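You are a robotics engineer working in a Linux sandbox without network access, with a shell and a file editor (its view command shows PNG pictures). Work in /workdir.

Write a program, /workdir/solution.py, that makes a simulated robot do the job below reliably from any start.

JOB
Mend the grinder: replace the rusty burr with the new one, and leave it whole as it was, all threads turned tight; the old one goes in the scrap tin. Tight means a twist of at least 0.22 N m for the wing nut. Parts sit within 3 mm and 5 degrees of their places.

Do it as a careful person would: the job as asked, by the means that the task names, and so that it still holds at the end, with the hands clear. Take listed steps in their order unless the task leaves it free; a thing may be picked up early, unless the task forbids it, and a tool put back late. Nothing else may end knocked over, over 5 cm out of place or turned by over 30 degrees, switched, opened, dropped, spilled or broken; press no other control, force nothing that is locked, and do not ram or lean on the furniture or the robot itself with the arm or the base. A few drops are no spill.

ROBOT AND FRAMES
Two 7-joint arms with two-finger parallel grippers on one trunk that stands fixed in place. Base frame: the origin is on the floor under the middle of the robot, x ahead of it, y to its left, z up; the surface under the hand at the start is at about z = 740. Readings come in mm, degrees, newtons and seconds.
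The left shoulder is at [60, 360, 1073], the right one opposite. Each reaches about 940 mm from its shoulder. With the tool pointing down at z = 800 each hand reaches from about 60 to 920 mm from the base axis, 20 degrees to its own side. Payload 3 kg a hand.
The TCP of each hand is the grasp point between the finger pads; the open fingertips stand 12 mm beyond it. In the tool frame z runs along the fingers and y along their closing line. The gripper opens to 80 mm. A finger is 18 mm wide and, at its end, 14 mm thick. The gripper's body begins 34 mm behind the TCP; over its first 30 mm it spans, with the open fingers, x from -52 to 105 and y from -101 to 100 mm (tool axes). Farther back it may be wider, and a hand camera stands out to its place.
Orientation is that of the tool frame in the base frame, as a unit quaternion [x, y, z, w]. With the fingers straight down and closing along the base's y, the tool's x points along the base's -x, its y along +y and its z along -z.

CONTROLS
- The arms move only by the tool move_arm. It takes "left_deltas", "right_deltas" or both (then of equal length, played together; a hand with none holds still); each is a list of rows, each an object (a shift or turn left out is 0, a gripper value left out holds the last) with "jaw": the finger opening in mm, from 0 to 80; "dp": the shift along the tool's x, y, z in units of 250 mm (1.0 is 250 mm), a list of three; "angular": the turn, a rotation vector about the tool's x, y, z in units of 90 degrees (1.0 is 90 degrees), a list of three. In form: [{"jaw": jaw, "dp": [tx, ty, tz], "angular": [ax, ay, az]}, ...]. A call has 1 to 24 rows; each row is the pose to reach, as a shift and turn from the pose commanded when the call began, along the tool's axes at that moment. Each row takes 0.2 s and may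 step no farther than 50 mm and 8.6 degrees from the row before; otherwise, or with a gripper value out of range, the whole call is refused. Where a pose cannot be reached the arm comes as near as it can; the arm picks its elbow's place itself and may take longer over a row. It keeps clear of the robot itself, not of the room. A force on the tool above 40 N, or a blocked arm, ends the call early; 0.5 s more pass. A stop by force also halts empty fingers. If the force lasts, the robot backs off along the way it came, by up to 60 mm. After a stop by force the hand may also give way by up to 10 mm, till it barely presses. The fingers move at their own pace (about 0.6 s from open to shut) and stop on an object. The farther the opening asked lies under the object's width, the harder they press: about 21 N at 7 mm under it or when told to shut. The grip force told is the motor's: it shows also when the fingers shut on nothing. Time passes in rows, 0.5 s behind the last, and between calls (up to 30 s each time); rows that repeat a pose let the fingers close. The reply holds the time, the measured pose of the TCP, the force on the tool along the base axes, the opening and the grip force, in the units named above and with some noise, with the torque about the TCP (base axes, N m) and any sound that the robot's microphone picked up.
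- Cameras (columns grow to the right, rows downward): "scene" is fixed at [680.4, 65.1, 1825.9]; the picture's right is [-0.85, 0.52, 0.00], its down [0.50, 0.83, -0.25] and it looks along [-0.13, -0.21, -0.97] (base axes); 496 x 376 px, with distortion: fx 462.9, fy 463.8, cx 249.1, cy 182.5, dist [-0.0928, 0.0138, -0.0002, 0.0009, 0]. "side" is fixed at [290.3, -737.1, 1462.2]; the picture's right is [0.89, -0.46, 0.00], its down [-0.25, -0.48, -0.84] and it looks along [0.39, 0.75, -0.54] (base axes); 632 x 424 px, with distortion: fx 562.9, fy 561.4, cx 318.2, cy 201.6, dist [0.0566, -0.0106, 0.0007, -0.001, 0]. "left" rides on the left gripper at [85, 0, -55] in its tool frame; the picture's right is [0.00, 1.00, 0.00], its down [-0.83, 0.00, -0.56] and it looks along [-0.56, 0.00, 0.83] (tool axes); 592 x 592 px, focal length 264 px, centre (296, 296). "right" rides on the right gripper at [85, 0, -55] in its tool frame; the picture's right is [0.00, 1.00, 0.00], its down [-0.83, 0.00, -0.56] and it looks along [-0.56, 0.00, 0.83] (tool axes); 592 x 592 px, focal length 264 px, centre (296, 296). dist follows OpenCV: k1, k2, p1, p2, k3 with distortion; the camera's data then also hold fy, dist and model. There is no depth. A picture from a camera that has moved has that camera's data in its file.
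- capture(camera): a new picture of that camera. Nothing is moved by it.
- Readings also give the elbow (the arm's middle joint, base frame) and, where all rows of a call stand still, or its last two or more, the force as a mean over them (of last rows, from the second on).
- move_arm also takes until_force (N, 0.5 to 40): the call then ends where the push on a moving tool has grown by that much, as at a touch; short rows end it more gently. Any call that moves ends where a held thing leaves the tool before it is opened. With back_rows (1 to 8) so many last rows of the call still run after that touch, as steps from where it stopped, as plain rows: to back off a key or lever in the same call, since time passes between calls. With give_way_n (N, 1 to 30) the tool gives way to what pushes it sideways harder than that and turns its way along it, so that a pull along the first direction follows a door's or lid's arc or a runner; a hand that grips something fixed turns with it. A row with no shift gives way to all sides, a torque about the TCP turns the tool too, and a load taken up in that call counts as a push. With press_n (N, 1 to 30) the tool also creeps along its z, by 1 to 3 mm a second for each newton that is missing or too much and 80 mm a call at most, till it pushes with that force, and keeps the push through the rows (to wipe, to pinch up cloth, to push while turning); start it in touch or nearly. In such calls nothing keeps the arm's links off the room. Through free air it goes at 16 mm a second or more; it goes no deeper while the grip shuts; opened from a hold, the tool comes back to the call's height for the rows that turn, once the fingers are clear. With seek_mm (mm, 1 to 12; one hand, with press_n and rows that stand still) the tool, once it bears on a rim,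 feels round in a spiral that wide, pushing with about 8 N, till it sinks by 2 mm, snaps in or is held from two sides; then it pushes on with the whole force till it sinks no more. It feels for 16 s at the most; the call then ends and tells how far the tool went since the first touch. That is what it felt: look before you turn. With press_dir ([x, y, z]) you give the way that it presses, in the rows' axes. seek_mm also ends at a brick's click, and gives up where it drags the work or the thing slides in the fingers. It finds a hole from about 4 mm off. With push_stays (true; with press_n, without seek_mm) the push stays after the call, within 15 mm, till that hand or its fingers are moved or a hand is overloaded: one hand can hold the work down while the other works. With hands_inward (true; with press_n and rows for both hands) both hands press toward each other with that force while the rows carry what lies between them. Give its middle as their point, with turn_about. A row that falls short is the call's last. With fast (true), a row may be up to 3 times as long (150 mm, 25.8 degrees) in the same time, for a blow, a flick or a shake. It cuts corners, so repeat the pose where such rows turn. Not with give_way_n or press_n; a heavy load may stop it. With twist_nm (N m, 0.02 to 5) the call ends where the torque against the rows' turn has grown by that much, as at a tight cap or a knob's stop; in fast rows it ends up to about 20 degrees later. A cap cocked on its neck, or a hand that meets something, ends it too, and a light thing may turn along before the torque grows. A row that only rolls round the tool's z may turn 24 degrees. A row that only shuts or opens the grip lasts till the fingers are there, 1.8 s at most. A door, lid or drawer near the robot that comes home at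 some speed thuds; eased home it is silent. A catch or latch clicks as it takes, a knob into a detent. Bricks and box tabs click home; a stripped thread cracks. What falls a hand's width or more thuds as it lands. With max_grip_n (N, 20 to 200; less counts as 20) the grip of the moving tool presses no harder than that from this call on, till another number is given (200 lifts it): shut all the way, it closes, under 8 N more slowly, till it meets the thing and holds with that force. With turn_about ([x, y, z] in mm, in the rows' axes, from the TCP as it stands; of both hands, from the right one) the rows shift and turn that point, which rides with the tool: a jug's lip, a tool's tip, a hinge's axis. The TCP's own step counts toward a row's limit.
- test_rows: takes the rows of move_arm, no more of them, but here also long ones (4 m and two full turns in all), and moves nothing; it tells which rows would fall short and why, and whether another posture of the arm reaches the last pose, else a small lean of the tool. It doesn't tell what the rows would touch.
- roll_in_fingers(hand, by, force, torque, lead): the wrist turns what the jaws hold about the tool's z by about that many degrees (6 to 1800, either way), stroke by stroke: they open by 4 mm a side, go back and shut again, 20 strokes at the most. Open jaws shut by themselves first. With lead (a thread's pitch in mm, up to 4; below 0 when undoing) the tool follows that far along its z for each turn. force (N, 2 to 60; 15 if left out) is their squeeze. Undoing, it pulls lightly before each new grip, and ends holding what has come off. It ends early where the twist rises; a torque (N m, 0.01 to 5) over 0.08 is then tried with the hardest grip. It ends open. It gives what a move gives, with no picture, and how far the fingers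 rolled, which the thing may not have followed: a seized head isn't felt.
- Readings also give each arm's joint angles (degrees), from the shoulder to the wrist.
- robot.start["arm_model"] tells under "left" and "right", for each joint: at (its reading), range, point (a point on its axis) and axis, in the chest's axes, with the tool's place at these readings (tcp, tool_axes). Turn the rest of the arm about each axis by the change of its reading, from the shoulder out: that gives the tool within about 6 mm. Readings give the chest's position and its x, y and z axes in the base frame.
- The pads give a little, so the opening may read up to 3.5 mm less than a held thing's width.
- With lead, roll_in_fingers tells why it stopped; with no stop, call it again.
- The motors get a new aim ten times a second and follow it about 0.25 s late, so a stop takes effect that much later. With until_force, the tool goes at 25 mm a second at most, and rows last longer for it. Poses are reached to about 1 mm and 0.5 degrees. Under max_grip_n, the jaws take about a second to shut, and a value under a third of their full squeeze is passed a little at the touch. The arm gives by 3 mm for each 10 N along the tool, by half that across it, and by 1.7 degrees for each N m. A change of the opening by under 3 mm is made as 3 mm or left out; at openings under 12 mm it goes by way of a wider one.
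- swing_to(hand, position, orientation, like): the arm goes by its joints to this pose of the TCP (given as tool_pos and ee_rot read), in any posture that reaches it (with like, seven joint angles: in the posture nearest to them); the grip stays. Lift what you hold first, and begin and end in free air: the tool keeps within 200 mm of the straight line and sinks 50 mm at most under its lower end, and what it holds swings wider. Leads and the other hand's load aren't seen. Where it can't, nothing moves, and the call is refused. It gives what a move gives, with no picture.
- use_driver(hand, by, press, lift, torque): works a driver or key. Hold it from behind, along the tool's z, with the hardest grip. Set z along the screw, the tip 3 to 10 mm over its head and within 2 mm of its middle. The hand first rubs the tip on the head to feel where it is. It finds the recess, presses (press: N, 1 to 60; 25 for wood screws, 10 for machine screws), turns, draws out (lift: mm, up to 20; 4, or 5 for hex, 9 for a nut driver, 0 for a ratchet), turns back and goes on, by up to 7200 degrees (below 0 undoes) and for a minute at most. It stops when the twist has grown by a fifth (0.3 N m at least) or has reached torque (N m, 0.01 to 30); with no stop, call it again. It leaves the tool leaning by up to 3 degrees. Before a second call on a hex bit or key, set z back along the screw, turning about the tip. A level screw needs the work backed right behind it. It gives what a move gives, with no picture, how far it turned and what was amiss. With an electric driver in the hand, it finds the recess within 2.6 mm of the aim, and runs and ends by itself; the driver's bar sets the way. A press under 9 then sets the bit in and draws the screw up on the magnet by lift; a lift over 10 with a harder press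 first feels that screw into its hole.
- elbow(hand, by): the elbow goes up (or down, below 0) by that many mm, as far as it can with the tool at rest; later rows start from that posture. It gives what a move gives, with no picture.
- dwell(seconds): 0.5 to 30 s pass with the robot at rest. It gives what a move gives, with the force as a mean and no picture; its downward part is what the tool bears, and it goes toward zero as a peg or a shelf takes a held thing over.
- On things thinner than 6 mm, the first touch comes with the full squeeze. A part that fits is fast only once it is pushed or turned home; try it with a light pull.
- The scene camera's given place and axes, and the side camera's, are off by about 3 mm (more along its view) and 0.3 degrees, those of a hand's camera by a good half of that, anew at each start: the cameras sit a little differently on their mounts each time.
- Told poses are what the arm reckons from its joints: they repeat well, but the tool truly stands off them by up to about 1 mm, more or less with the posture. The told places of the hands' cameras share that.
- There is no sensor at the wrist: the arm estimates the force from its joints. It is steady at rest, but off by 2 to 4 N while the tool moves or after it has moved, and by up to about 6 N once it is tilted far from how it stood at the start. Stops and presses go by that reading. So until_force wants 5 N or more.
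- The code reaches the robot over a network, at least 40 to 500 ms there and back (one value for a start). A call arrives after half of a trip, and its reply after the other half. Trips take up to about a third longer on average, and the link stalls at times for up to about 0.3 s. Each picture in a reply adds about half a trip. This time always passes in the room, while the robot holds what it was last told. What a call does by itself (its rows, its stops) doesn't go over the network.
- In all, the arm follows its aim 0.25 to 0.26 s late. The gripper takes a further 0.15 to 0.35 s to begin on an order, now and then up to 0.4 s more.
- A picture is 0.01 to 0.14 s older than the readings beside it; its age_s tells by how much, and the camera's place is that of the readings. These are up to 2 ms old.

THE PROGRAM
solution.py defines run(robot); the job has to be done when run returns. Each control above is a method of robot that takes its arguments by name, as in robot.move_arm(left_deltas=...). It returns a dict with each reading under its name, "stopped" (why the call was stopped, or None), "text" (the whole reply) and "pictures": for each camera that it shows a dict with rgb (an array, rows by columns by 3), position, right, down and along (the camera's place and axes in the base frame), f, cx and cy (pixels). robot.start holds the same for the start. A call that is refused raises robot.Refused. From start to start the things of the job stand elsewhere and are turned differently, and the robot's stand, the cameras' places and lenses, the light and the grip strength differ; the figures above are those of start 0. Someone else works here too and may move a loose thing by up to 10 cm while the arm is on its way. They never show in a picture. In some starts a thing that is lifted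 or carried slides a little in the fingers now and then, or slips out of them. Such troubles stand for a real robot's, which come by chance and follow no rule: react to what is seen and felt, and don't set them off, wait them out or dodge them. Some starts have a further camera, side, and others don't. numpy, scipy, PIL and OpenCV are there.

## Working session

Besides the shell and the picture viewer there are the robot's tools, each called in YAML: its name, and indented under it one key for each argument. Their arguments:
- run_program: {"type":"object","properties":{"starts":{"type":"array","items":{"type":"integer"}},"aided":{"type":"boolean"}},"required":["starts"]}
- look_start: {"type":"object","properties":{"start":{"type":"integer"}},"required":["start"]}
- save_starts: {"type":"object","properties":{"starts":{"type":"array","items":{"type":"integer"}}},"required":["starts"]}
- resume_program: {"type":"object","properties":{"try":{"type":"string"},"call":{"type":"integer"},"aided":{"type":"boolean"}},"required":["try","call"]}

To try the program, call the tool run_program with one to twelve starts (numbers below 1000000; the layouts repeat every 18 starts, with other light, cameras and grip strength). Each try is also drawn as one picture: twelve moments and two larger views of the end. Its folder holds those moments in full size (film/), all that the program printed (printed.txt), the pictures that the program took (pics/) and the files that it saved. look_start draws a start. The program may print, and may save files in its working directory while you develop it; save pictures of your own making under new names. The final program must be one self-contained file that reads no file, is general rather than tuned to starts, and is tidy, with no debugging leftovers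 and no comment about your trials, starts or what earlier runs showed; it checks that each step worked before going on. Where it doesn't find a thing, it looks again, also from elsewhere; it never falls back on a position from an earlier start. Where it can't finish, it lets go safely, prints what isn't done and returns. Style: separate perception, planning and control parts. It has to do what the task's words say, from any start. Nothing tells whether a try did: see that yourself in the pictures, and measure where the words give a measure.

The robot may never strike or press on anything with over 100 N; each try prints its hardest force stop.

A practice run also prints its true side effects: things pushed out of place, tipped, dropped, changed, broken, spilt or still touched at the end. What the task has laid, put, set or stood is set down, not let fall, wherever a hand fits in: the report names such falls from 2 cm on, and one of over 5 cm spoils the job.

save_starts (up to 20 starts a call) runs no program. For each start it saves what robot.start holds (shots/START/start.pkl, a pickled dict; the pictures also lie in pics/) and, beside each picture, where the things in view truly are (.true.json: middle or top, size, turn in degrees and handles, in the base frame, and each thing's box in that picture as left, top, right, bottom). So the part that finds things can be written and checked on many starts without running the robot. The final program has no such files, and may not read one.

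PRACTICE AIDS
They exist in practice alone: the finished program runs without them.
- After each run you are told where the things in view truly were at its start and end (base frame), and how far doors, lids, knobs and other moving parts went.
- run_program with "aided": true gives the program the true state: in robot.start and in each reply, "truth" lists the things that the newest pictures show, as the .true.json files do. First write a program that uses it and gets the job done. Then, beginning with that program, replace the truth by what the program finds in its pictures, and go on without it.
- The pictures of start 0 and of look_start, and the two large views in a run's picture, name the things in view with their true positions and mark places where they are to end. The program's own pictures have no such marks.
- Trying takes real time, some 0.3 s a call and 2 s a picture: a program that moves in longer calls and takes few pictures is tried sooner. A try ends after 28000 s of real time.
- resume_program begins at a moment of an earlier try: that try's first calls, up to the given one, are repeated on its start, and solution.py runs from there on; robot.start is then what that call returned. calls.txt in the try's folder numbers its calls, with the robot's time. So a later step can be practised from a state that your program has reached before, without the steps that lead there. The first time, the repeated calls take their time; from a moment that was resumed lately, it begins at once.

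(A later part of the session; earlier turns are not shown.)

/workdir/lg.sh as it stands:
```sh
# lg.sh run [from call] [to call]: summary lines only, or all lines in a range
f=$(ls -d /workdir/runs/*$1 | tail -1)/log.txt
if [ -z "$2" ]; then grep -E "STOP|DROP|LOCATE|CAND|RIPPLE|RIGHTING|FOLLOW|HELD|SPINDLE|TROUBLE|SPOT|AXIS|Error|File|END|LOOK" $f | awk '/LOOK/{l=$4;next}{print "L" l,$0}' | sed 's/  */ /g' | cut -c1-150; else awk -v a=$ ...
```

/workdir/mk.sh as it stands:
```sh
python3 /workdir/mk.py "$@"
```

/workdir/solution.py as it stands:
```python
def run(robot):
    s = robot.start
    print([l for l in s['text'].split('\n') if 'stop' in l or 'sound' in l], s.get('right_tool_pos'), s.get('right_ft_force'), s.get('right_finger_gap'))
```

resume_program:
  try: "059_start192"
  call: 87

```text
start 192: the program ran to its end; ended at 232 s after 0 calls; force stops 1, the hardest at 40 N; side effects: pm washer is still touched; picture: runs/069_start192/film.png
truly, at the start (base frame, mm): burr middle [607.0, -71.0, 746.0], turned 165.0 degrees; grinder runner middle [670.0, -190.0, 861.0], turned -90.0 degrees; grinder bell middle [670.0, -190.0, 841.0], turned -90.0 degrees; grinder crank middle [670.0, -223.0, 916.0], turned -90.0 degrees; brass bush middle [670.0, -190.0, 909.0], turned -90.0 degrees; wing nut middle [670.0, -190.0, 924.0], turned -90.0 degrees; scrap tin top [775.0, 82.0, 744.0], turned -65.0 degrees; scrap tin middle [775.0, 82.0, 752.0], turned -65.0 degrees
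truly, at the end (base frame, mm): burr middle [607.0, -71.0, 746.0], turned 165.0 degrees; grinder runner middle [670.0, -190.0, 861.0], turned -90.0 degrees; grinder bell middle [670.0, -190.0, 841.0], turned -90.0 degrees; grinder crank middle [670.0, -224.0, 915.0], turned -90.0 degrees; brass bush middle [670.0, -190.0, 938.0], turned -90.0 degrees; wing nut middle [588.0, -402.0, 751.0], turned 134.0 degrees; scrap tin top [775.0, 82.0, 744.0], turned -65.0 degrees; grinder leaflet middle [936.0, -319.0, 873.0], turned -74.0 degrees; folded teal t-shirt middle [522.0, 705.0, 771.0], turned -89.0 degrees; scrap tin middle [775.0, 82.0, 752.0], turned -65.0 degrees; folded teal t-shirt middle [525.0, 710.0, 750.0], turned -91.0 degrees
['stops so far: 1, the hardest at 40 N'] [670.1, -189.1, 946.9] [1.0, -1.0, -1.9] 26.9
```

resume_program:
  try: "059_start192"
  call: 75

```text
start 192: the program ran to its end; ended at 210 s after 0 calls; force stops 1, the hardest at 40 N; side effects: none; picture: runs/070_start192/film.png
truly, at the start (base frame, mm): burr middle [607.0, -71.0, 746.0], turned 165.0 degrees; grinder runner middle [670.0, -190.0, 861.0], turned -90.0 degrees; grinder bell middle [670.0, -190.0, 841.0], turned -90.0 degrees; grinder crank middle [670.0, -223.0, 916.0], turned -90.0 degrees; brass bush middle [670.0, -190.0, 909.0], turned -90.0 degrees; wing nut middle [670.0, -190.0, 924.0], turned -90.0 degrees; scrap tin top [775.0, 82.0, 744.0], turned -65.0 degrees; scrap tin middle [775.0, 82.0, 752.0], turned -65.0 degrees
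truly, at the end (base frame, mm): burr middle [607.0, -71.0, 746.0], turned 165.0 degrees; grinder runner middle [670.0, -190.0, 861.0], turned -90.0 degrees; grinder bell middle [670.0, -190.0, 841.0], turned -90.0 degrees; grinder crank middle [670.0, -224.0, 915.0], turned -90.0 degrees; brass bush middle [669.0, -189.0, 910.0], turned -90.0 degrees; wing nut middle [588.0, -402.0, 751.0], turned 134.0 degrees; scrap tin top [775.0, 82.0, 744.0], turned -65.0 degrees; folded teal t-shirt middle [522.0, 705.0, 771.0], turned -89.0 degrees; grinder leaflet middle [936.0, -319.0, 873.0], turned -74.0 degrees; folded teal t-shirt middle [525.0, 710.0, 750.0], turned -91.0 degrees
['stops so far: 1, the hardest at 40 N'] [588.6, -399.5, 796.5] [0.9, -0.5, -0.4] 58.2
```

resume_program:
  try: "059_start192"
  call: 72

```text
start 192: the program ran to its end; ended at 203 s after 0 calls; force stops 0; side effects: pm nut is still touched; picture: runs/071_start192/film.png
truly, at the start (base frame, mm): burr middle [607.0, -71.0, 746.0], turned 165.0 degrees; grinder runner middle [670.0, -190.0, 861.0], turned -90.0 degrees; grinder bell middle [670.0, -190.0, 841.0], turned -90.0 degrees; grinder crank middle [670.0, -223.0, 916.0], turned -90.0 degrees; brass bush middle [670.0, -190.0, 909.0], turned -90.0 degrees; wing nut middle [670.0, -190.0, 924.0], turned -90.0 degrees; scrap tin top [775.0, 82.0, 744.0], turned -65.0 degrees; scrap tin middle [775.0, 82.0, 752.0], turned -65.0 degrees
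truly, at the end (base frame, mm): burr middle [607.0, -71.0, 746.0], turned 165.0 degrees; grinder runner middle [670.0, -190.0, 861.0], turned -90.0 degrees; grinder bell middle [670.0, -190.0, 841.0], turned -90.0 degrees; grinder crank middle [670.0, -224.0, 915.0], turned -90.0 degrees; brass bush middle [669.0, -189.0, 910.0], turned -90.0 degrees; wing nut middle [589.0, -402.0, 763.0], turned 134.0 degrees; scrap tin top [775.0, 82.0, 744.0], turned -65.0 degrees; folded teal t-shirt middle [522.0, 705.0, 771.0], turned -89.0 degrees; grinder leaflet middle [936.0, -319.0, 873.0], turned -74.0 degrees; folded teal t-shirt middle [525.0, 710.0, 750.0], turned -91.0 degrees
[] [589.5, -399.9, 773.3] [0.8, -1.1, -0.7] 45.1
```

resume_program:
  try: "059_start192"
  call: 66

```text
start 192: the program ran to its end; ended at 188 s after 0 calls; force stops 0; side effects: pm nut is still touched; picture: runs/072_start192/film.png
truly, at the start (base frame, mm): burr middle [607.0, -71.0, 746.0], turned 165.0 degrees; grinder runner middle [670.0, -190.0, 861.0], turned -90.0 degrees; grinder bell middle [670.0, -190.0, 841.0], turned -90.0 degrees; grinder crank middle [670.0, -223.0, 916.0], turned -90.0 degrees; brass bush middle [670.0, -190.0, 909.0], turned -90.0 degrees; wing nut middle [670.0, -190.0, 924.0], turned -90.0 degrees; scrap tin top [775.0, 82.0, 744.0], turned -65.0 degrees; scrap tin middle [775.0, 82.0, 752.0], turned -65.0 degrees
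truly, at the end (base frame, mm): burr middle [607.0, -71.0, 746.0], turned 165.0 degrees; grinder runner middle [670.0, -190.0, 861.0], turned -90.0 degrees; grinder bell middle [670.0, -190.0, 841.0], turned -90.0 degrees; grinder crank middle [670.0, -224.0, 915.0], turned -90.0 degrees; brass bush middle [669.0, -189.0, 910.0], turned -90.0 degrees; wing nut middle [671.0, -191.0, 977.0], turned -54.0 degrees; scrap tin top [775.0, 82.0, 744.0], turned -65.0 degrees; grinder leaflet middle [936.0, -319.0, 873.0], turned -74.0 degrees; folded teal t-shirt middle [522.0, 705.0, 771.0], turned -89.0 degrees; folded teal t-shirt middle [525.0, 710.0, 750.0], turned -91.0 degrees; scrap tin middle [775.0, 82.0, 752.0], turned -65.0 degrees
[] [670.6, -189.5, 986.9] [0.4, 0.1, -0.4] 45.1
```

resume_program:
  try: "059_start192"
  call: 40

```text
start 192: the program ran to its end; ended at 129 s after 0 calls; force stops 0; side effects: pm nut is still touched; picture: runs/073_start192/film.png
truly, at the start (base frame, mm): burr middle [607.0, -71.0, 746.0], turned 165.0 degrees; grinder runner middle [670.0, -190.0, 861.0], turned -90.0 degrees; grinder bell middle [670.0, -190.0, 841.0], turned -90.0 degrees; grinder crank middle [670.0, -223.0, 916.0], turned -90.0 degrees; brass bush middle [670.0, -190.0, 909.0], turned -90.0 degrees; wing nut middle [670.0, -190.0, 924.0], turned -90.0 degrees; scrap tin top [775.0, 82.0, 744.0], turned -65.0 degrees; scrap tin middle [775.0, 82.0, 752.0], turned -65.0 degrees
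truly, at the end (base frame, mm): burr middle [607.0, -71.0, 746.0], turned 165.0 degrees; grinder runner middle [670.0, -190.0, 861.0], turned -90.0 degrees; grinder bell middle [670.0, -190.0, 841.0], turned -90.0 degrees; grinder crank middle [670.0, -224.0, 915.0], turned -90.0 degrees; brass bush middle [669.0, -189.0, 910.0], turned -90.0 degrees; wing nut middle [670.0, -190.0, 929.0], turned 126.0 degrees; scrap tin top [775.0, 82.0, 744.0], turned -65.0 degrees; grinder leaflet middle [936.0, -319.0, 873.0], turned -74.0 degrees; folded teal t-shirt middle [522.0, 705.0, 771.0], turned -89.0 degrees; scrap tin middle [775.0, 82.0, 752.0], turned -65.0 degrees; folded teal t-shirt middle [525.0, 710.0, 750.0], turned -91.0 degrees
[] [669.5, -188.6, 939.9] [-2.3, 0.8, -0.3] 45.1
```

```bash
cd /workdir && sed -n 1,78p runs/059_start192/calls.txt | awk '{printf "%s:%.1f%s ",$1,$2-p,($4=="move_arm"?"":substr($4,1,1)); p=$2}'; echo; sh lg.sh 058_start120 15 72 | sed 's/J[-0-9,]* //' | cut -c1-150
```

```text
1:4.1 2:1.9 3:0.1c 4:3.6 5:0.2c 6:2.6 7:0.1c 8:26.0 9:0.2c 10:1.9 11:4.3 12:0.2c 13:4.6 14:0.2c 15:11.4 16:5.3 17:0.1c 18:1.9 19:4.5 20:1.3 21:2.2 22:3.0 23:3.7 24:1.7 25:2.7 26:3.7 27:1.7 28:2.6 29:3.1 30:2.2 31:2.7 32:3.7 33:1.7 34:2.7 35:3.6 36:2.2 37:2.7 38:3.7 39:1.9 40:2.7 41:3.1 42:2.3 43:2.7 44:1.6 45:1.4 46:3.3 47:1.9 48:2.7 49:1.7 50:1.3 51:3.4 52:1.6 53:2.7 54:1.6 55:1.3 56:3.3 57:1.7 58:2.6 59:1.7 60:1.2 61:3.3 62:2.2 63:2.6 64:1.7 65:3.1 66:2.8 67:5.5 68:5.4 69:1.1 70:0.2c 71:1.7 72:1.2 73:3.5 74:1.7 75:2.6 76:0.2c 77:3.3 78:2.9 
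c15 62s approach.look_from.travel r [ 670.3 -190.9 976.8] y120 l0 e [-0.2 -0.3 0.4] gap 80.0 F [ 0.9 -0.1 0.5] Tz 0.08 
c16 67s approach.look_from.travel r [ 670.7 -189.6 965.2] y0 l0 e [ 0.4 0.5 -0.1] gap 58.0 F [ 1.8 -1. 0.2] Tz 0.02 
c17 67s LOOK 7
c17 67s FOLLOW wing nut True 0.76 [ 670.6 -190. 912.6] y-90.8 t0.0 err [ 0.6 -0. -0.5] tyaw -90 ttilt 0
c18 69s park.take r [ 670.6 -190.2 950.3] y-1 l0 e [-0. -0.2 -0.3] gap 58.0 F [ 0.4 -1.1 0.5] Tz -0.07 
c19 73s park.take r [ 670.8 -189.9 935.3] y-1 l0 e [0.2 0.1 0.4] gap 58.0 F [ 0.6 -0.9 0.4] Tz 0.08 {'until_force': 8} 
c20 74s park.take r [ 670.8 -189.9 935.3] y-1 l0 e [0.2 0.1 0.7] gap 58.0 F [ 0.9 -0.9 0. ] Tz 0.08 
c21 76s park.take.shut r [ 670.8 -190. 935.3] y-1 l0 e [0.2 0. 0.7] gap 45.3 F [ 0.4 -1.5 0.6] Tz 0.07 
c22 79s park.take.unscrew r [ 669.3 -190.6 936.3] y217 l0 e [-1.3 -0.6 0.8] gap 45.3 F [-2.1 -1.8 1. ] Tz -0.08 
c23 82s park.take.unscrew r [ 670.9 -190.3 935.4] y36 l0 e [ 0.3 -0.3 -0.1] gap 58.2 F [1. 0.9 0.4] Tz -0.01 
c24 83s take.unscrew.shut r [ 670.6 -189.8 935.3] y37 l0 e [-0. 0.2 -0.2] gap 45.3 F [1.9 0.4 0.1] Tz -0.07 
c25 86s park.take.unscrew r [ 669.7 -190.4 936.1] y217 l0 e [-0.9 -0.4 -0.2] gap 45.3 F [-0.9 -1.7 -0.3] Tz -0.34 
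c26 89s park.take.unscrew r [ 670.8 -189.9 936.5] y37 l0 e [0.2 0.1 0.2] gap 58.4 F [-0.1 -0.3 1.2] Tz 0.14 
c27 91s take.unscrew.shut r [ 670.7 -189.7 936.5] y37 l0 e [0.1 0.3 0.2] gap 45.3 F [-0.1 0.1 1.1] Tz 0.11 
c28 93s park.take.unscrew r [ 669.7 -190.5 937.3] y217 l0 e [-0.9 -0.5 0.3] gap 45.3 F [-1.2 -0.3 -0.5] Tz 0.14 
c29 96s park.take.unscrew r [ 670.7 -189.9 937.7] y36 l0 e [0.1 0.1 0.7] gap 58.4 F [ 1.7 0.7 -0.4] Tz 0.04 
c30 98s take.unscrew.shut r [ 670.5 -189.8 937.7] y36 l0 e [-0.1 0.2 0.7] gap 45.3 F [ 1.8 0.6 -0.2] Tz -0.02 
c31 100s park.take.unscrew r [ 669.6 -190.3 938.4] y217 l0 e [-1. -0.3 0.6] gap 45.3 F [-3.3 -0.1 0.1] Tz 0.22 
c32 104s park.take.unscrew r [ 670.5 -190.7 938.4] y36 l0 e [-0.1 -0.7 0.6] gap 58.2 F [ 2.1 -0.1 -0.3] Tz 0.04 
c33 105s take.unscrew.shut r [ 670.5 -189.8 938. ] y36 l0 e [-0.1 0.2 0.2] gap 45.3 F [ 1.1 -0.2 0.1] Tz 0.05 
c34 108s park.take.unscrew r [ 669.6 -190.3 938.7] y217 l0 e [-1. -0.3 0.2] gap 45.3 F [-1.9 0.4 -0.8] Tz -0.03 
c35 111s park.take.unscrew r [ 670.7 -190. 938.4] y37 l0 e [ 0.1 0. -0.1] gap 58.4 F [ 2. 0.6 -0.2] Tz 0.0 
c36 112s take.unscrew.shut r [ 670.7 -189.8 938.4] y37 l0 e [ 0.1 0.2 -0.1] gap 45.3 F [2.2 0.7 0.1] Tz 0.02 
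c37 115s park.take.unscrew r [ 669.7 -190.5 939.3] y217 l0 e [-0.9 -0.5 0. ] gap 45.3 F [-1.2 -0.4 -0.4] Tz 0.05 
c38 118s park.take.unscrew r [ 671. -190.6 939.8] y36 l0 e [ 0.4 -0.6 0.5] gap 58.4 F [ 2.3 -0.3 -0.4] Tz 0.0 
c39 120s take.unscrew.shut r [ 670.6 -190.1 939.9] y36 l0 e [-0. -0.1 0.6] gap 45.3 F [ 2.7 0. -0.2] Tz -0.01 
c40 123s park.take.unscrew r [ 669.8 -190.6 940.6] y217 l0 e [-0.8 -0.6 0.6] gap 45.3 F [-1.3 -0.3 0.5] Tz -0.06 
c41 126s park.take.unscrew r [ 671. -189.8 941. ] y36 l0 e [0.4 0.2 1. ] gap 58.2 F [-0.3 -1.1 0.1] Tz 0.16 
c42 128s take.unscrew.shut r [ 670.9 -189.5 941. ] y36 l0 e [0.3 0.5 1. ] gap 45.3 F [-0.6 -1.2 0.4] Tz 0.18 
c43 130s park.take.unscrew r [ 669.3 -190.6 941.4] y217 l0 e [-1.3 -0.6 0.6] gap 45.3 F [-5.8 -0.2 -1. ] Tz 0.13 
c44 134s park.take.unscrew r [ 671. -189.9 941.2] y36 l0 e [0.4 0.1 0.4] gap 58.2 F [ 1.7 0.8 -0.6] Tz 0.03 
c45 136s take.unscrew.shut r [ 670.8 -189.8 941.2] y36 l0 e [0.2 0.2 0.4] gap 45.3 F [ 1.7 1. -0.1] Tz -0.05 
c46 138s park.take.unscrew r [ 669.7 -190.7 942.1] y217 l0 e [-0.9 -0.7 0.6] gap 45.3 F [-3. -2.9 -0.5] Tz 0.05 
c47 140s unscrew.comes_off.nut_is_free r [ 669.7 -190.7 942.1] y217 l0 e [-0.9 -0.7 -2.4] gap 45.3 F [-1.5 -2.1 -7.2] Tz 0.06 {'until_force': 20} 
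c48 141s unscrew.comes_off.nut_is_free r [ 669.7 -190.7 942.1] y217 l0 e [-0.9 -0.7 0.6] gap 45.3 F [-3.3 -2.9 -0.8] Tz 0.03 
c49 145s park.take.unscrew r [ 670.5 -189.8 941.9] y37 l0 e [-0.1 0.2 0.4] gap 58.2 F [ 2.3 -1.2 2.4] Tz 0.18 
c50 146s take.unscrew.shut r [ 670.6 -189.9 941.9] y37 l0 e [-0. 0.1 0.4] gap 45.3 F [ 2.2 -1.1 2.7] Tz 0.17 
c51 149s park.take.unscrew r [ 669.5 -190.4 943. ] y217 l0 e [-1.1 -0.4 0.7] gap 45.3 F [-1.9 0.7 0. ] Tz -0.07 
c52 150s unscrew.comes_off.nut_is_free r [ 669.6 -190.4 943.1] y217 l0 e [-1. -0.4 -2.2] gap 45.3 F [-0.8 1.2 -6.6] Tz -0.07 {'until_force': 20} 
c53 152s unscrew.comes_off.nut_is_free r [ 669.6 -190.4 943.1] y217 l0 e [-1. -0.4 0.8] gap 45.3 F [-2.8 0.3 0. ] Tz -0.08 
c54 155s park.take.unscrew r [ 670.9 -190. 942.6] y36 l0 e [0.3 0. 0.3] gap 58.2 F [ 1.9 -1.4 -0.1] Tz 0.03 
c55 157s take.unscrew.shut r [ 670.7 -189.7 942.6] y36 l0 e [0.1 0.3 0.3] gap 45.3 F [ 1.8 -1.1 -0.1] Tz 0.05 
c56 159s park.take.unscrew r [ 669.4 -190.6 943.5] y217 l0 e [-1.2 -0.6 0.5] gap 45.3 F [-2.2 -2.6 -0.6] Tz -0.05 
c57 161s unscrew.comes_off.nut_is_free r [ 669.5 -190.6 943.6] y217 l0 e [-1.1 -0.6 -2.4] gap 45.3 F [-0.4 -2. -7.3] Tz -0.04 {'until_force': 20} 
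c58 162s unscrew.comes_off.nut_is_free r [ 669.5 -190.7 943.5] y217 l0 e [-1.1 -0.7 0.5] gap 45.3 F [-2.4 -1.7 -1. ] Tz -0.04 
c59 166s park.take.unscrew r [ 670.6 -189.7 944.2] y36 l0 e [-0. 0.3 1.2] gap 58.2 F [ 1.9 -0.8 -1. ] Tz -0.09 
c60 168s take.unscrew.shut r [ 670.6 -189.8 944.2] y36 l0 e [-0. 0.2 1.2] gap 45.3 F [ 2.1 -0.9 -1.2] Tz -0.07 
c61 171s park.take.unscrew r [ 670. -190.5 944.5] y217 l0 e [-0.6 -0.5 0.7] gap 45.3 F [-1.5 -1. 0. ] Tz 0.08 
c62 172s unscrew.comes_off.nut_is_free r [ 670.5 -190.2 947.8] y216 l0 e [-0.1 -0.2 1. ] gap 45.3 F [ 1.6 -0.7 -2. ] Tz -0.04 {'until_force': 20} 
c63 175s park.take r [ 670.6 -189.6 956.5] y216 l0 e [-0. 0.4 0.5] gap 45.3 F [ 1.5 -0.8 -1.8] Tz 0.0 {'until_force': 14} 
c63 175s LOW lay.look_from.travel 0.8s was 988 99x5 97x4 95x2 93x1 91x8 89x4 87x13
c64 178s lay.look_from.travel r [ 670.6 -190.3 988.7] y216 l0 e [-0. -0.3 0.6] gap 45.3 F [ 1.9 -1. -1. ] Tz -0.11 
c66 188s lay.look_from.travel r [490. -60.1 794. ] y75 l0 e [-0.1 -0.3 0.9] gap 45.3 F [ 1. -0.3 -2.2] Tz 0.09 
c67 188s LOOK 8
c67 188s HELD wing nut [0.61, 0.64] [-0.6 0.1 1.4] [ 0.6 -0.8 -0.8] err [ 0.2 0.6 -0.5] tyaw 169 ttilt 0
c68 189s park.empty_hand.lay r [489.7 -60.9 774.3] y74 l1 e [-0.3 -0.3 0.5] gap 45.3 F [ 0.2 -0.4 -0.8] Tz 0.01 
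c69 192s park.empty_hand.lay r [489.9 -59.8 765.3] y74 l1 e [-0.1 0.8 7.5] gap 45.3 F [ 0.4 -0.3 0.3] Tz -0.08 {'until_force': 6.0} row 13 FORCE; the 
c70 194s empty_hand.lay.release r [489.9 -59.8 765.3] y74 l1 e [-0.1 0.8 0. ] gap 58.2 F [ 0.6 -0.4 0.4] Tz -0.07 
c71 196s empty_hand.lay.release r [490.5 -60.8 800.2] y74 l1 e [ 0.5 -0.2 -0.1] gap 58.2 F [ 2.1 -0.9 -1.9] Tz 0.02 {'until_force': 15} 
c72 196s LOOK 9
c72 196s FOLLOW wing nut True 0.69 [489.6 -60.6 740. ] y-14.3 t0.0 err [ 0.6 0.4 -0.1] tyaw 166 ttilt 0
c72 196s STEP take off the bush
```

```bash
cd /workdir && cat > probe.py <<'E'
def run(robot):
    s = robot.start
    print(s['stopped'], [l for l in s['text'].split('\n') if not l.startswith(('left', 'chest'))])
E
cp probe.py solution.py
```

```text
(no output)
```

resume_program:
  try: "059_start192"
  call: 73

```text
start 192: the program ran to its end; ended at 206 s after 0 calls; force stops 1, the hardest at 40 N; side effects: pm nut is still touched; picture: runs/074_start192/film.png
truly, at the start (base frame, mm): burr middle [607.0, -71.0, 746.0], turned 165.0 degrees; grinder runner middle [670.0, -190.0, 861.0], turned -90.0 degrees; grinder bell middle [670.0, -190.0, 841.0], turned -90.0 degrees; grinder crank middle [670.0, -223.0, 916.0], turned -90.0 degrees; brass bush middle [670.0, -190.0, 909.0], turned -90.0 degrees; wing nut middle [670.0, -190.0, 924.0], turned -90.0 degrees; scrap tin top [775.0, 82.0, 744.0], turned -65.0 degrees; scrap tin middle [775.0, 82.0, 752.0], turned -65.0 degrees
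truly, at the end (base frame, mm): burr middle [607.0, -71.0, 746.0], turned 165.0 degrees; grinder runner middle [670.0, -190.0, 861.0], turned -90.0 degrees; grinder bell middle [670.0, -190.0, 841.0], turned -90.0 degrees; grinder crank middle [670.0, -224.0, 915.0], turned -90.0 degrees; brass bush middle [669.0, -189.0, 910.0], turned -90.0 degrees; wing nut middle [589.0, -402.0, 751.0], turned 134.0 degrees; scrap tin top [775.0, 82.0, 744.0], turned -65.0 degrees; folded teal t-shirt middle [522.0, 705.0, 771.0], turned -89.0 degrees; grinder leaflet middle [936.0, -319.0, 873.0], turned -74.0 degrees; folded teal t-shirt middle [525.0, 710.0, 750.0], turned -91.0 degrees
stopped in row 15 (right hand): the force on the tool passed its limit at 40 N (the readings are from after the stop); the commanded pose is now the measured one ['time: 206.1', 'right_tool_pos: [589.1, -400.3, 761.7]', 'right_ee_rot: [-0.383, 0.924, -0.006, -0.011]', 'right_ft_force: [1.2, -0.3, -0.1]', 'right_wrist_torque: [0.01, -0.06, 0.03]', 'right_finger_gap: 45.1', 'right_gripper_force: 37.9', 'right_joint angles: [-18.2, 32.0, 11.9, 127.8, -19.5, 22.7, -34.8]', 'right_elbow: [290.2, -416.9, 1298.2]', "right joints allow a turn about the tool's z of: [210.0, -200.0]", 'stops so far: 1, the hardest at 40 N', 'stopped in row 15 (right hand): the force on the tool passed its limit at 40 N (the readings are from after the stop); the commanded pose is now the measured one']
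```

```bash
cd /workdir && sh mk.sh final && cmp solution.py solution_059.py && echo restored && cat src/b_geometry.py
```

```text
restored
# ======================================================================================
# Geometry: poses, solids and the shapes of the things
# ======================================================================================

DOWN = np.array([0.0, 0.0, -1.0])


def shift(x=0.0, y=0.0, z=0.0):
    pose = np.eye(4)
    pose[:3, 3] = x, y, z
    return pose


def turn(x=0.0, y=0.0, z=0.0):
    """The pose for a rotation vector."""
    pose = np.eye(4)
    pose[:3, :3] = Rotation.from_rotvec([x, y, z], degrees=True).as_matrix()
    return pose


def inverse(pose):
    return np.linalg.inv(pose)


def carry(pose, points):
    return np.asarray(points, float) @ pose[:3, :3].T + pose[:3, 3]


def placed(pose, position):
    """The same orientation at another position."""
    pose = pose.copy()
    pose[:3, 3] = position
    return pose


def rotation_vector(pose):
    return Rotation.from_matrix(pose[:3, :3]).as_rotvec(degrees=True)


def yaw_of(pose):
    return np.degrees(np.arctan2(pose[1, 0], pose[0, 0]))


def tilt_of(pose):
    return np.degrees(np.arccos(np.clip(pose[2, 2], -1, 1)))


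def upright(pose):
    return placed(turn(z=yaw_of(pose)), pose[:3, 3])


def wrap(angle, period=360.0):
    return (angle + period / 2) % period - period / 2


def unit(vectors):
    return vectors / (np.linalg.norm(vectors, axis=-1, keepdims=True) + 1e-12)


def angle_between(a, b):
    return np.degrees(np.arccos(np.clip((a * b).sum(-1), -1, 1)))


def along_line(a, b, spacing):
    """Evenly spaced points between a and b, the ends left out."""
    count = max(1, int(round(np.linalg.norm(np.subtract(b, a)) / spacing)))
    return a + np.outer((np.arange(count) + 0.5) / count, np.subtract(b, a))


class Round:
    """A solid of revolution about z; its profile lists (radius, height) from the foot up."""

    def __init__(self, *profile, at=(0, 0), smooth=False):
        self.radii, self.heights = np.array(profile, float).T
        self.centre = np.array([*at, 0.0])
        self.smooth = smooth
        self.corners = np.vstack([self.circle(radius, height, 8)[0] for radius, height in profile])

    def holds(self, points, margin):
        x, y, z = np.moveaxis(points - self.centre, -1, 0)
        radius = np.interp(z, self.heights, self.radii) + margin
        return (z > self.heights[0] - margin) & (z < self.heights[-1] + margin) & (np.hypot(x, y) < radius)

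    def circle(self, radius, height, spacing):
        angles = np.linspace(0, 2 * np.pi, max(12, int(2 * np.pi * radius / spacing)), endpoint=False)
        cos, sin = np.cos(angles), np.sin(angles)
        return self.centre + np.c_[radius * cos, radius * sin, height + 0 * cos], np.c_[-sin, cos, 0 * cos]

    def edges(self, eye, spacing):
        """The rims and the outline seen from the eye, as pairs of points and their directions."""
        profile = list(zip(self.radii, self.heights))
        found = [] if self.smooth else [self.circle(*rim, spacing) for rim in profile]
        x, y, z = eye - self.centre
        for (r0, z0), (r1, z1) in zip(profile, profile[1:]):
            cosine = (r0 + (r1 - r0) / (z1 - z0) * (z - z0)) / np.hypot(x, y) if z1 > z0 else 1
            if abs(cosine) < 1:
                for angle in np.arctan2(y, x) + np.arccos(cosine) * np.array([-1, 1]):
                    a, b = ([r * np.cos(angle), r * np.sin(angle), h] for r, h in ((r0, z0), (r1, z1)))
                    points = self.centre + along_line(a, b, spacing)
                    found.append((points, np.tile(unit(np.subtract(b, a)), (len(points), 1))))
        return found

    def skin(self, spacing):
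        profile = np.r_[[[0, self.heights[0]]], np.c_[self.radii, self.heights], [[0, self.heights[-1]]]]
        rims = np.vstack([profile[1:-1]] + [along_line(a, b, spacing) for a, b in zip(profile, profile[1:])])
        return np.vstack([self.circle(*rim, spacing)[0] for rim in rims])


class Convex:
    """The convex solid round some corners."""

    def __init__(self, corners):
        self.corners = np.array(corners, float)
        hull = ConvexHull(self.corners)
        self.planes = np.unique(hull.equations.round(6), axis=0)
        self.facets = self.corners[hull.simplices]
        self.creases = [self.corners[np.intersect1d(hull.simplices[a], hull.simplices[b])]
                        for a, others in enumerate(hull.neighbors) for b in others
                        if a < b and hull.equations[a, :3] @ hull.equations[b, :3] < 0.999]

    def holds(self, points, margin):
        return (points @ self.planes[:, :3].T + self.planes[:, 3] < margin).all(-1)

    def edges(self, eye, spacing):
        lines = [(along_line(a, b, spacing), unit(b - a)) for a, b in self.creases]
        return [(points, np.tile(direction, (len(points), 1))) for points, direction in lines]

    def skin(self, spacing):
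        points = np.vstack([self.corners] + [along_line(a, end, spacing / 2) for a, b, c in self.facets
                                             for end in along_line(b, c, spacing / 2)])
        cells = np.unique((points // spacing).astype(int), axis=0, return_index=True)[1]
        return np.vstack([self.corners, points[cells]])


def block(xs, ys, zs):
    return Convex(list(itertools.product(xs, ys, zs)))


def square(side, zs):
    return block((-side / 2, side / 2), (-side / 2, side / 2), zs)


def chamfered(*levels):
    """A box with its upright edges cut off; each level is a length, a width and a height."""
    return Convex([(x * (length / 2 - a), y * (width / 2 - b), height) for length, width, height in levels
                   for x in (-1, 1) for y in (-1, 1) for a, b in ((4, 0), (0, 4))])


def slab(outline, thickness):
    """An outline in x and z, drawn out along y."""
    return Convex([(x, y, z) for x, z in outline for y in (-thickness / 2, thickness / 2)])


class Shape:
    """Solids with hollows cut out of them. The origin is the middle of the foot."""

    def __init__(self, solids, hollows=(), period=0, grain=6.0, lies=()):
        self.solids, self.hollows = list(solids), list(hollows)
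        self.period = period            # the turn after which it looks the same; 0 if it is round
        self.grain = grain
        self.corners = np.vstack([solid.corners for solid in self.solids])
        # Its poses at rest on a level surface: upright, and tipped over by each rotation vector in lies.
        self.rests = [self.grounded(turn(*tipped), 0.0) for tipped in [(0, 0), *lies]]

    def lowest(self, pose):
        return (self.corners @ pose[2, :3]).min() + pose[2, 3]

    def grounded(self, pose, height):
        """The pose, raised or lowered until the shape's lowest point is at the height."""
        return shift(z=height - self.lowest(pose)) @ pose

    @cached_property
    def skin(self):
        points = np.vstack([solid.skin(self.grain) for solid in self.solids + self.hollows])
        around = np.array(list(itertools.product((-0.6, 0, 0.6), repeat=3)))
        return points[self.holds(points[:, None] + around).any(1)] if self.hollows else points

    @cached_property
    def middle(self):
        return (self.skin.min(0) + self.skin.max(0)) / 2

    @cached_property
    def radius(self):
        return np.linalg.norm(self.skin - self.middle, axis=1).max()

    @cached_property
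    def height(self):
        return self.skin[:, 2].max()

    @cached_property
    def falls(self):
        """A lookup of directions that may point down, and the one that does so once the shape has toppled from each."""
        cells = np.array(list(itertools.product(*map(np.linspace, self.skin.min(0), self.skin.max(0), [31] * 3))))
        levers = self.corners[ConvexHull(self.corners).vertices] - cells[self.holds(cells)].mean(0)
        heights, angles = np.linspace(-1, 1, 4000), np.arange(4000) * np.pi * (3 - 5 ** 0.5)
        radii = np.sqrt(1 - heights ** 2)
        starts = downs = np.c_[radii * np.cos(angles), radii * np.sin(angles), heights]
        for step in np.geomspace(0.1, 0.002, 200):
            lever = levers[(downs @ levers.T).argmax(1)]
            downs = unit(downs - step * unit(lever - downs * (lever * downs).sum(1, keepdims=True)))
        return cKDTree(starts), downs

    def topple(self, downs):
        """The directions in the shape's frame that point down at rest, if it is let go with these pointing down."""
        starts, ends = self.falls
        return ends[starts.query(downs)[1]]

    def toppled(self, pose, height):
        """The pose at rest on a surface at the height, if it is let go there in the given pose."""
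        rest = carry(placed(pose, 0), self.topple(-pose[2, :3]))
        tipping = turn(*unit(np.cross(rest, DOWN)) * angle_between(rest, DOWN))
        middle = carry(pose, self.middle)
        return self.grounded(shift(*middle) @ tipping @ shift(*-middle) @ pose, height)

    def holds(self, points):
        inside = np.any([solid.holds(points, -0.15) for solid in self.solids], axis=0)
        for hollow in self.hollows:
            inside &= ~hollow.holds(points, 0.15)
        return inside

    def touches(self, points, margin):
        """Whether any of the points is within the margin of the solids."""
        points = points[np.linalg.norm(points - self.middle, axis=1) < self.radius + margin]
        return len(points) > 0 and any(solid.holds(points, margin).any() for solid in self.solids)

    def edges(self, eye, spacing):
        pieces = [piece for solid in self.solids + self.hollows for piece in solid.edges(eye, spacing)]
        return np.vstack([piece[0] for piece in pieces]), np.vstack([piece[1] for piece in pieces])

    def hides(self, points, eye):
        """Which of the points lie behind the shape as the eye sees them (all in the shape's frame)."""
        rays = unit(eye - points)
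        offsets = self.middle - points
        nearest = (offsets * rays).sum(1)
        chord = np.sqrt(np.maximum(self.radius ** 2 - (offsets ** 2).sum(1) + nearest ** 2, 0))
        first = np.maximum(nearest - chord, 0)
        last = np.minimum(nearest + chord, np.linalg.norm(eye - points, axis=1))
        crossing = last > first
        steps = first[crossing, None] + np.outer((last - first)[crossing], np.linspace(0, 1, 48) ** 1.4)
        hidden = np.zeros(len(points), bool)
        hidden[crossing] = self.holds(points[crossing, None] + steps[..., None] * rays[crossing, None]).any(1)
        return hidden
```

```bash
cd /workdir && cat src/d_perception.py
```

```text
# ======================================================================================
# Perception: pictures, and fitting the shapes to the edges in them
# ======================================================================================

class View:
    """A picture from a hand's camera, with the camera's pose on the tool and the tool's pose."""

    def __init__(self, picture, mount, tool=np.eye(4), screens=()):
        self.picture, self.image, self.focal = picture, picture['rgb'], picture['f']
        self.mount, self.tool, self.camera = mount, tool, tool @ mount
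        self.centre = np.array([picture['cx'], picture['cy']]) - 0.5
        self.screens = list(screens)    # (shape, pose) of what stands in the way, such as the hand
        self.eye, self.size = self.camera[:3, 3], np.array(self.image.shape[1::-1])

    def from_tool(self):
        """The same view in the tool's frame, with only the fingers and the palm in the way."""
        hand = [(shape, inverse(self.tool) @ pose) for shape, pose in self.screens[:3]]
        return View(self.picture, self.mount, screens=hand)

    def project(self, points):
        local = carry(inverse(self.camera), points)
        return self.centre + self.focal * local[..., :2] / np.maximum(local[..., 2:], 1.0)

    def at_height(self, pixels, height):
        """Where the rays through the pixels meet a level plane."""
        rays = np.c_[(pixels - self.centre) / self.focal, np.ones(len(pixels))] @ self.camera[:3, :3].T
        return self.eye + rays * ((height - self.eye[2]) / np.minimum(rays[:, 2:], -1e-3))

    def shows(self, points, screens=()):
        """Which of the points are in the picture and not behind one of the screens."""
        pixels = self.project(points)
        shown = ((pixels > 4) & (pixels < self.size - 5)).all(1)
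        for shape, pose in [*screens, *self.screens]:
            back = inverse(pose)
            shown[shown] = ~shape.hides(carry(back, points[shown]), carry(back, self.eye))
        return shown

    def outline(self, shape, pose, screens=(), pixels_apart=3.0):
        """The shape's edges that show, as points and directions in the shape's own frame."""
        eye = carry(inverse(pose), self.eye)
        spacing = pixels_apart * np.linalg.norm(eye - shape.middle) / self.focal
        points, directions = shape.edges(eye, max(spacing, shape.radius / 40))
        shown = self.shows(carry(pose, points), [(shape, pose), *screens])
        return points[shown], directions[shown]

    def normals(self, points, directions):
        """The pixels of edge points and the directions across the edge there."""
        pixels = self.project(points)
        along = unit(self.project(points + 0.1 * directions) - pixels)
        return pixels, along[:, ::-1] * [1, -1]

    @cached_property
    def tones(self):
        lab = cv2.cvtColor(self.image.astype(np.float32) / 255, cv2.COLOR_RGB2Lab)
        return cv2.GaussianBlur(lab, (0, 0), 0.6)

    def steps(self, pixels, normals, reach):
        """Colour steps across each edge point within reach: their offsets and their weights (0 to 1)."""
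        offsets = np.arange(-reach - 1.5, reach + 1.6, 0.5)
        across = pixels[:, None] + offsets[:, None] * normals[:, None]
        along = normals[:, None, ::-1] * [1, -1]
        profile = sum(cv2.remap(self.tones, (across + side * along).astype(np.float32), None, cv2.INTER_CUBIC,
                                borderMode=cv2.BORDER_REPLICATE) for side in (-1.5, 0, 1.5)) / 3
        slope = np.linalg.norm(profile[:, 2:] - profile[:, :-2], axis=2)
        before, here, after = slope[:, :-2], slope[:, 1:-1], slope[:, 2:]
        peak = (here > before) & (here >= after)
        fine = 0.25 * (after - before) / np.where(peak, 2 * here - before - after, np.inf)
        return offsets[2:-2] + fine, peak * here ** 2 / (here ** 2 + 2.0 ** 2)

    @cached_property
    def edge_maps(self):
        """For eight directions, how much of an edge crosses each pixel (0 to 1, or a little below 0)."""
        tones = cv2.GaussianBlur(self.tones, (0, 0), 0.6)
        dx, dy = (cv2.Sobel(tones, cv2.CV_32F, *order, scale=1 / 8) for order in ((1, 0), (0, 1)))
        xx, xy, yy = (dx * dx).sum(2), (dx * dy).sum(2), (dy * dy).sum(2)
        angles = np.arange(8) * np.pi / 4
        return np.array([((xx - yy) * np.cos(a) + 2 * xy * np.sin(a)) / (xx + yy + 1.2 ** 2) for a in angles])

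    @cached_property
    def colours(self):
        """Masks of the colours that tell the things apart, judged against the table, which fills most of the view."""
        red, green, blue = np.moveaxis(np.log(cv2.GaussianBlur(self.image, (0, 0), 1.0) + 6.0), 2, 0)
        redder, bluer, lighter = (tone - np.median(tone[:len(tone) * 3 // 5])
                                  for tone in (red - green, blue - green, green))
        rough = np.abs(self.edge_maps[:2]).max(0) > 0.5
        table = (np.abs(redder) < 0.09) & (np.abs(bluer) < 0.16) & ~rough
        blue, red = (redder < -0.3) & (bluer > 0.65) & (lighter < -0.3), (redder > 0.6) & (bluer > 0.25)
        return {'table': table, 'blue': blue, 'red': red, 'other': ~(table | red | blue),
                'paper': (np.abs(redder) < 0.14) & (bluer > 0.22) & (lighter > -0.15)}

    def only(self, colour):
        """The view with nothing in it but the filled patches of one colour."""
        outlines = cv2.findContours(self.colours[colour].astype(np.uint8), cv2.RETR_EXTERNAL, cv2.CHAIN_APPROX_NONE)[0]
        image = cv2.drawContours(np.zeros(self.image.shape, np.uint8), outlines, -1, (255, 255, 255), cv2.FILLED)
        return View({**self.picture, 'rgb': cv2.GaussianBlur(image, (0, 0), 1.5)}, self.mount, self.tool, self.screens)

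    def covered(self, pieces):
        """The mask of the pixels on which the given shapes lie."""
        mask = np.zeros(self.image.shape[:2], np.uint8)
        for shape, pose in pieces:
            for solid in shape.solids:
                points = carry(pose, solid.corners)
                points = points[carry(inverse(self.camera), points)[:, 2] > 5]
                if len(points):
                    cv2.fillConvexPoly(mask, cv2.convexHull(self.project(points).round().astype(np.int32)), 1)
        return cv2.dilate(mask, np.ones((7, 7), np.uint8)) > 0

    def sample(self, mask, points):
        """The values of a mask where a grid of points is seen; 0 outside the picture."""
        return cv2.remap(mask.astype(np.float32), self.project(points).astype(np.float32), None, cv2.INTER_LINEAR)

    def ripple(self, pose, radii):
        """How much the lightness wavers along circles about a pose's z axis, as it does over radial grooves."""
        angles = np.radians(np.arange(0, 360, 2))
        points = carry(pose, [np.c_[radius * np.cos(angles), radius * np.sin(angles), 0 * angles] for radius in radii])
        lightness = self.sample(self.tones[..., 0], points)
        wavering = np.abs(lightness - np.roll(lightness, 3, axis=1))
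        return np.median(wavering.ravel()[self.shows(points.reshape(-1, 3))]) / np.median(lightness)


def moved(pose, change, pivot):
    """The pose after a shift and a turn (six numbers, base axes) about a point."""
    return shift(*(pivot + change[:3])) @ turn(*change[3:]) @ shift(*-pivot) @ pose


def refine(shapes, pose, views, slack, screens=(), reach=4.0, pivot=None):
    """Fit a rigid group of shapes to the edges near them.

    shapes: (shape, its pose in the group); slack: how far the group may be off, as six numbers
    (shift and turn in base axes) or as a 6 x 6 matrix whose columns are such changes.
    Returns the pose and the share of the edges that the pictures bear out.
    """
    slack = np.diag(slack) if np.ndim(slack) == 1 else slack
    pivot = pose[:3, 3].copy() if pivot is None else pivot
    start, amounts, support = pose, np.zeros(6), 0.0
    for width in np.geomspace(reach, 1.2, 3):
        group = [(shape, pose @ local) for shape, local in shapes]
        found = []
        for view, (index, (shape, local)) in itertools.product(views, enumerate(shapes)):
            others = [*group[:index], *group[index + 1:], *screens]
            points, directions = view.outline(shape, pose @ local, others)
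            if len(points):
                pixels, normals = view.normals(carry(pose @ local, points), directions @ (pose @ local)[:3, :3].T)
                found.append((view, carry(local, points), pixels, normals, *view.steps(pixels, normals, 2 * width)))
        if sum(len(entry[1]) for entry in found) < 12:
            return start, 0.0
        for spread in np.geomspace(width, width / 2, 4):
            nudged = [moved(start, slack @ (amounts + 1e-3 * axis), pivot) for axis in np.eye(6)]
            normal, gradient, hits = np.eye(6), -amounts, []
            for view, points, pixels, normals, offsets, weights in found:
                now, *then = (((view.project(carry(p, points)) - pixels) * normals).sum(1) for p in [pose, *nudged])
                jacobian = (np.transpose(then) - now[:, None]) / 1e-3
                misses = offsets - now[:, None]
                likely = weights * np.exp(-0.5 * (misses / spread) ** 2)
                trust = likely / (likely.sum(1, keepdims=True) + 0.3) / (2.0 * spread) ** 2
                normal = normal + jacobian.T @ (jacobian * trust.sum(1, keepdims=True))
                gradient = gradient + jacobian.T @ (trust * misses).sum(1)
                hits.append(likely.max(1))
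            amounts = amounts + np.linalg.solve(normal, gradient)
            pose = moved(start, slack @ amounts, pivot)
            support = np.concatenate(hits).mean()
    return pose, support


def edge_scores(group, views, offsets, screens=()):
    """For each of the shifts, how well the outlines of a group of placed shapes lie on edges (0 to 1)."""
    total, count = np.zeros(len(offsets)), 20
    for view, (index, (shape, pose)) in itertools.product(views, enumerate(group)):
        points, directions = view.outline(shape, pose, [*group[:index], *group[index + 1:], *screens], 5.0)
        points = carry(pose, points)
        normals = view.normals(points, directions @ pose[:3, :3].T)[1]
        bins = np.round(np.arctan2(normals[:, 1], normals[:, 0]) * 8 / np.pi).astype(int) % 8
        pixels = np.clip(view.project(points + offsets[:, None]).round().astype(int), 0, view.size - 1)
        total += view.edge_maps[bins, pixels[..., 1], pixels[..., 0]].sum(1)
        count += len(points)
    return total / count


def search(shapes, pose, views, radius, yaws, screens=(), plane=(0, 1)):
    """The shift within a radius along two axes, and the turn among the yaws, at which a group of shapes suits best.

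    Returns the score (0 to 1) and the pose.
    """
    pivot = carry(pose @ shapes[0][1], shapes[0][0].middle)
    step = 1.5 * min(np.linalg.norm(view.eye - pivot) / view.focal for view in views)
    line = np.arange(-np.ceil(radius / step), np.ceil(radius / step) + 1) * step
    offsets = np.array([(a, b) for a in line for b in line if np.hypot(a, b) <= radius + step]) @ np.eye(3)[list(plane)]
    best = (-1.0, pose)
    for yaw in yaws:
        turned = moved(pose, np.array([0, 0, 0, 0, 0, yaw]), pivot)
        scores = edge_scores([(shape, turned @ local) for shape, local in shapes], views, offsets, screens)
        if scores.max() > best[0]:
            best = (scores.max(), shift(*offsets[scores.argmax()]) @ turned)
    return best


def alone(shape):
    return [(shape, np.eye(4))]


def calibrate(picture, gap):
    """The pose of a hand's camera on the tool, from a picture of the wide open finger pads; None if they don't show."""
    views = [View(picture, CAMERA_MOUNT)]
    offsets = np.array(list(itertools.product(np.arange(-6, 6.1, 0.4), repeat=3)))
    error = shift(*offsets[edge_scores(pads(gap), views, offsets).argmax()])
    error, support = refine(pads(gap), error, views, [3, 3, 3, 0.05, 0.05, 0.15], reach=3.0)
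    return inverse(error) @ CAMERA_MOUNT if support > 0.2 else None
```

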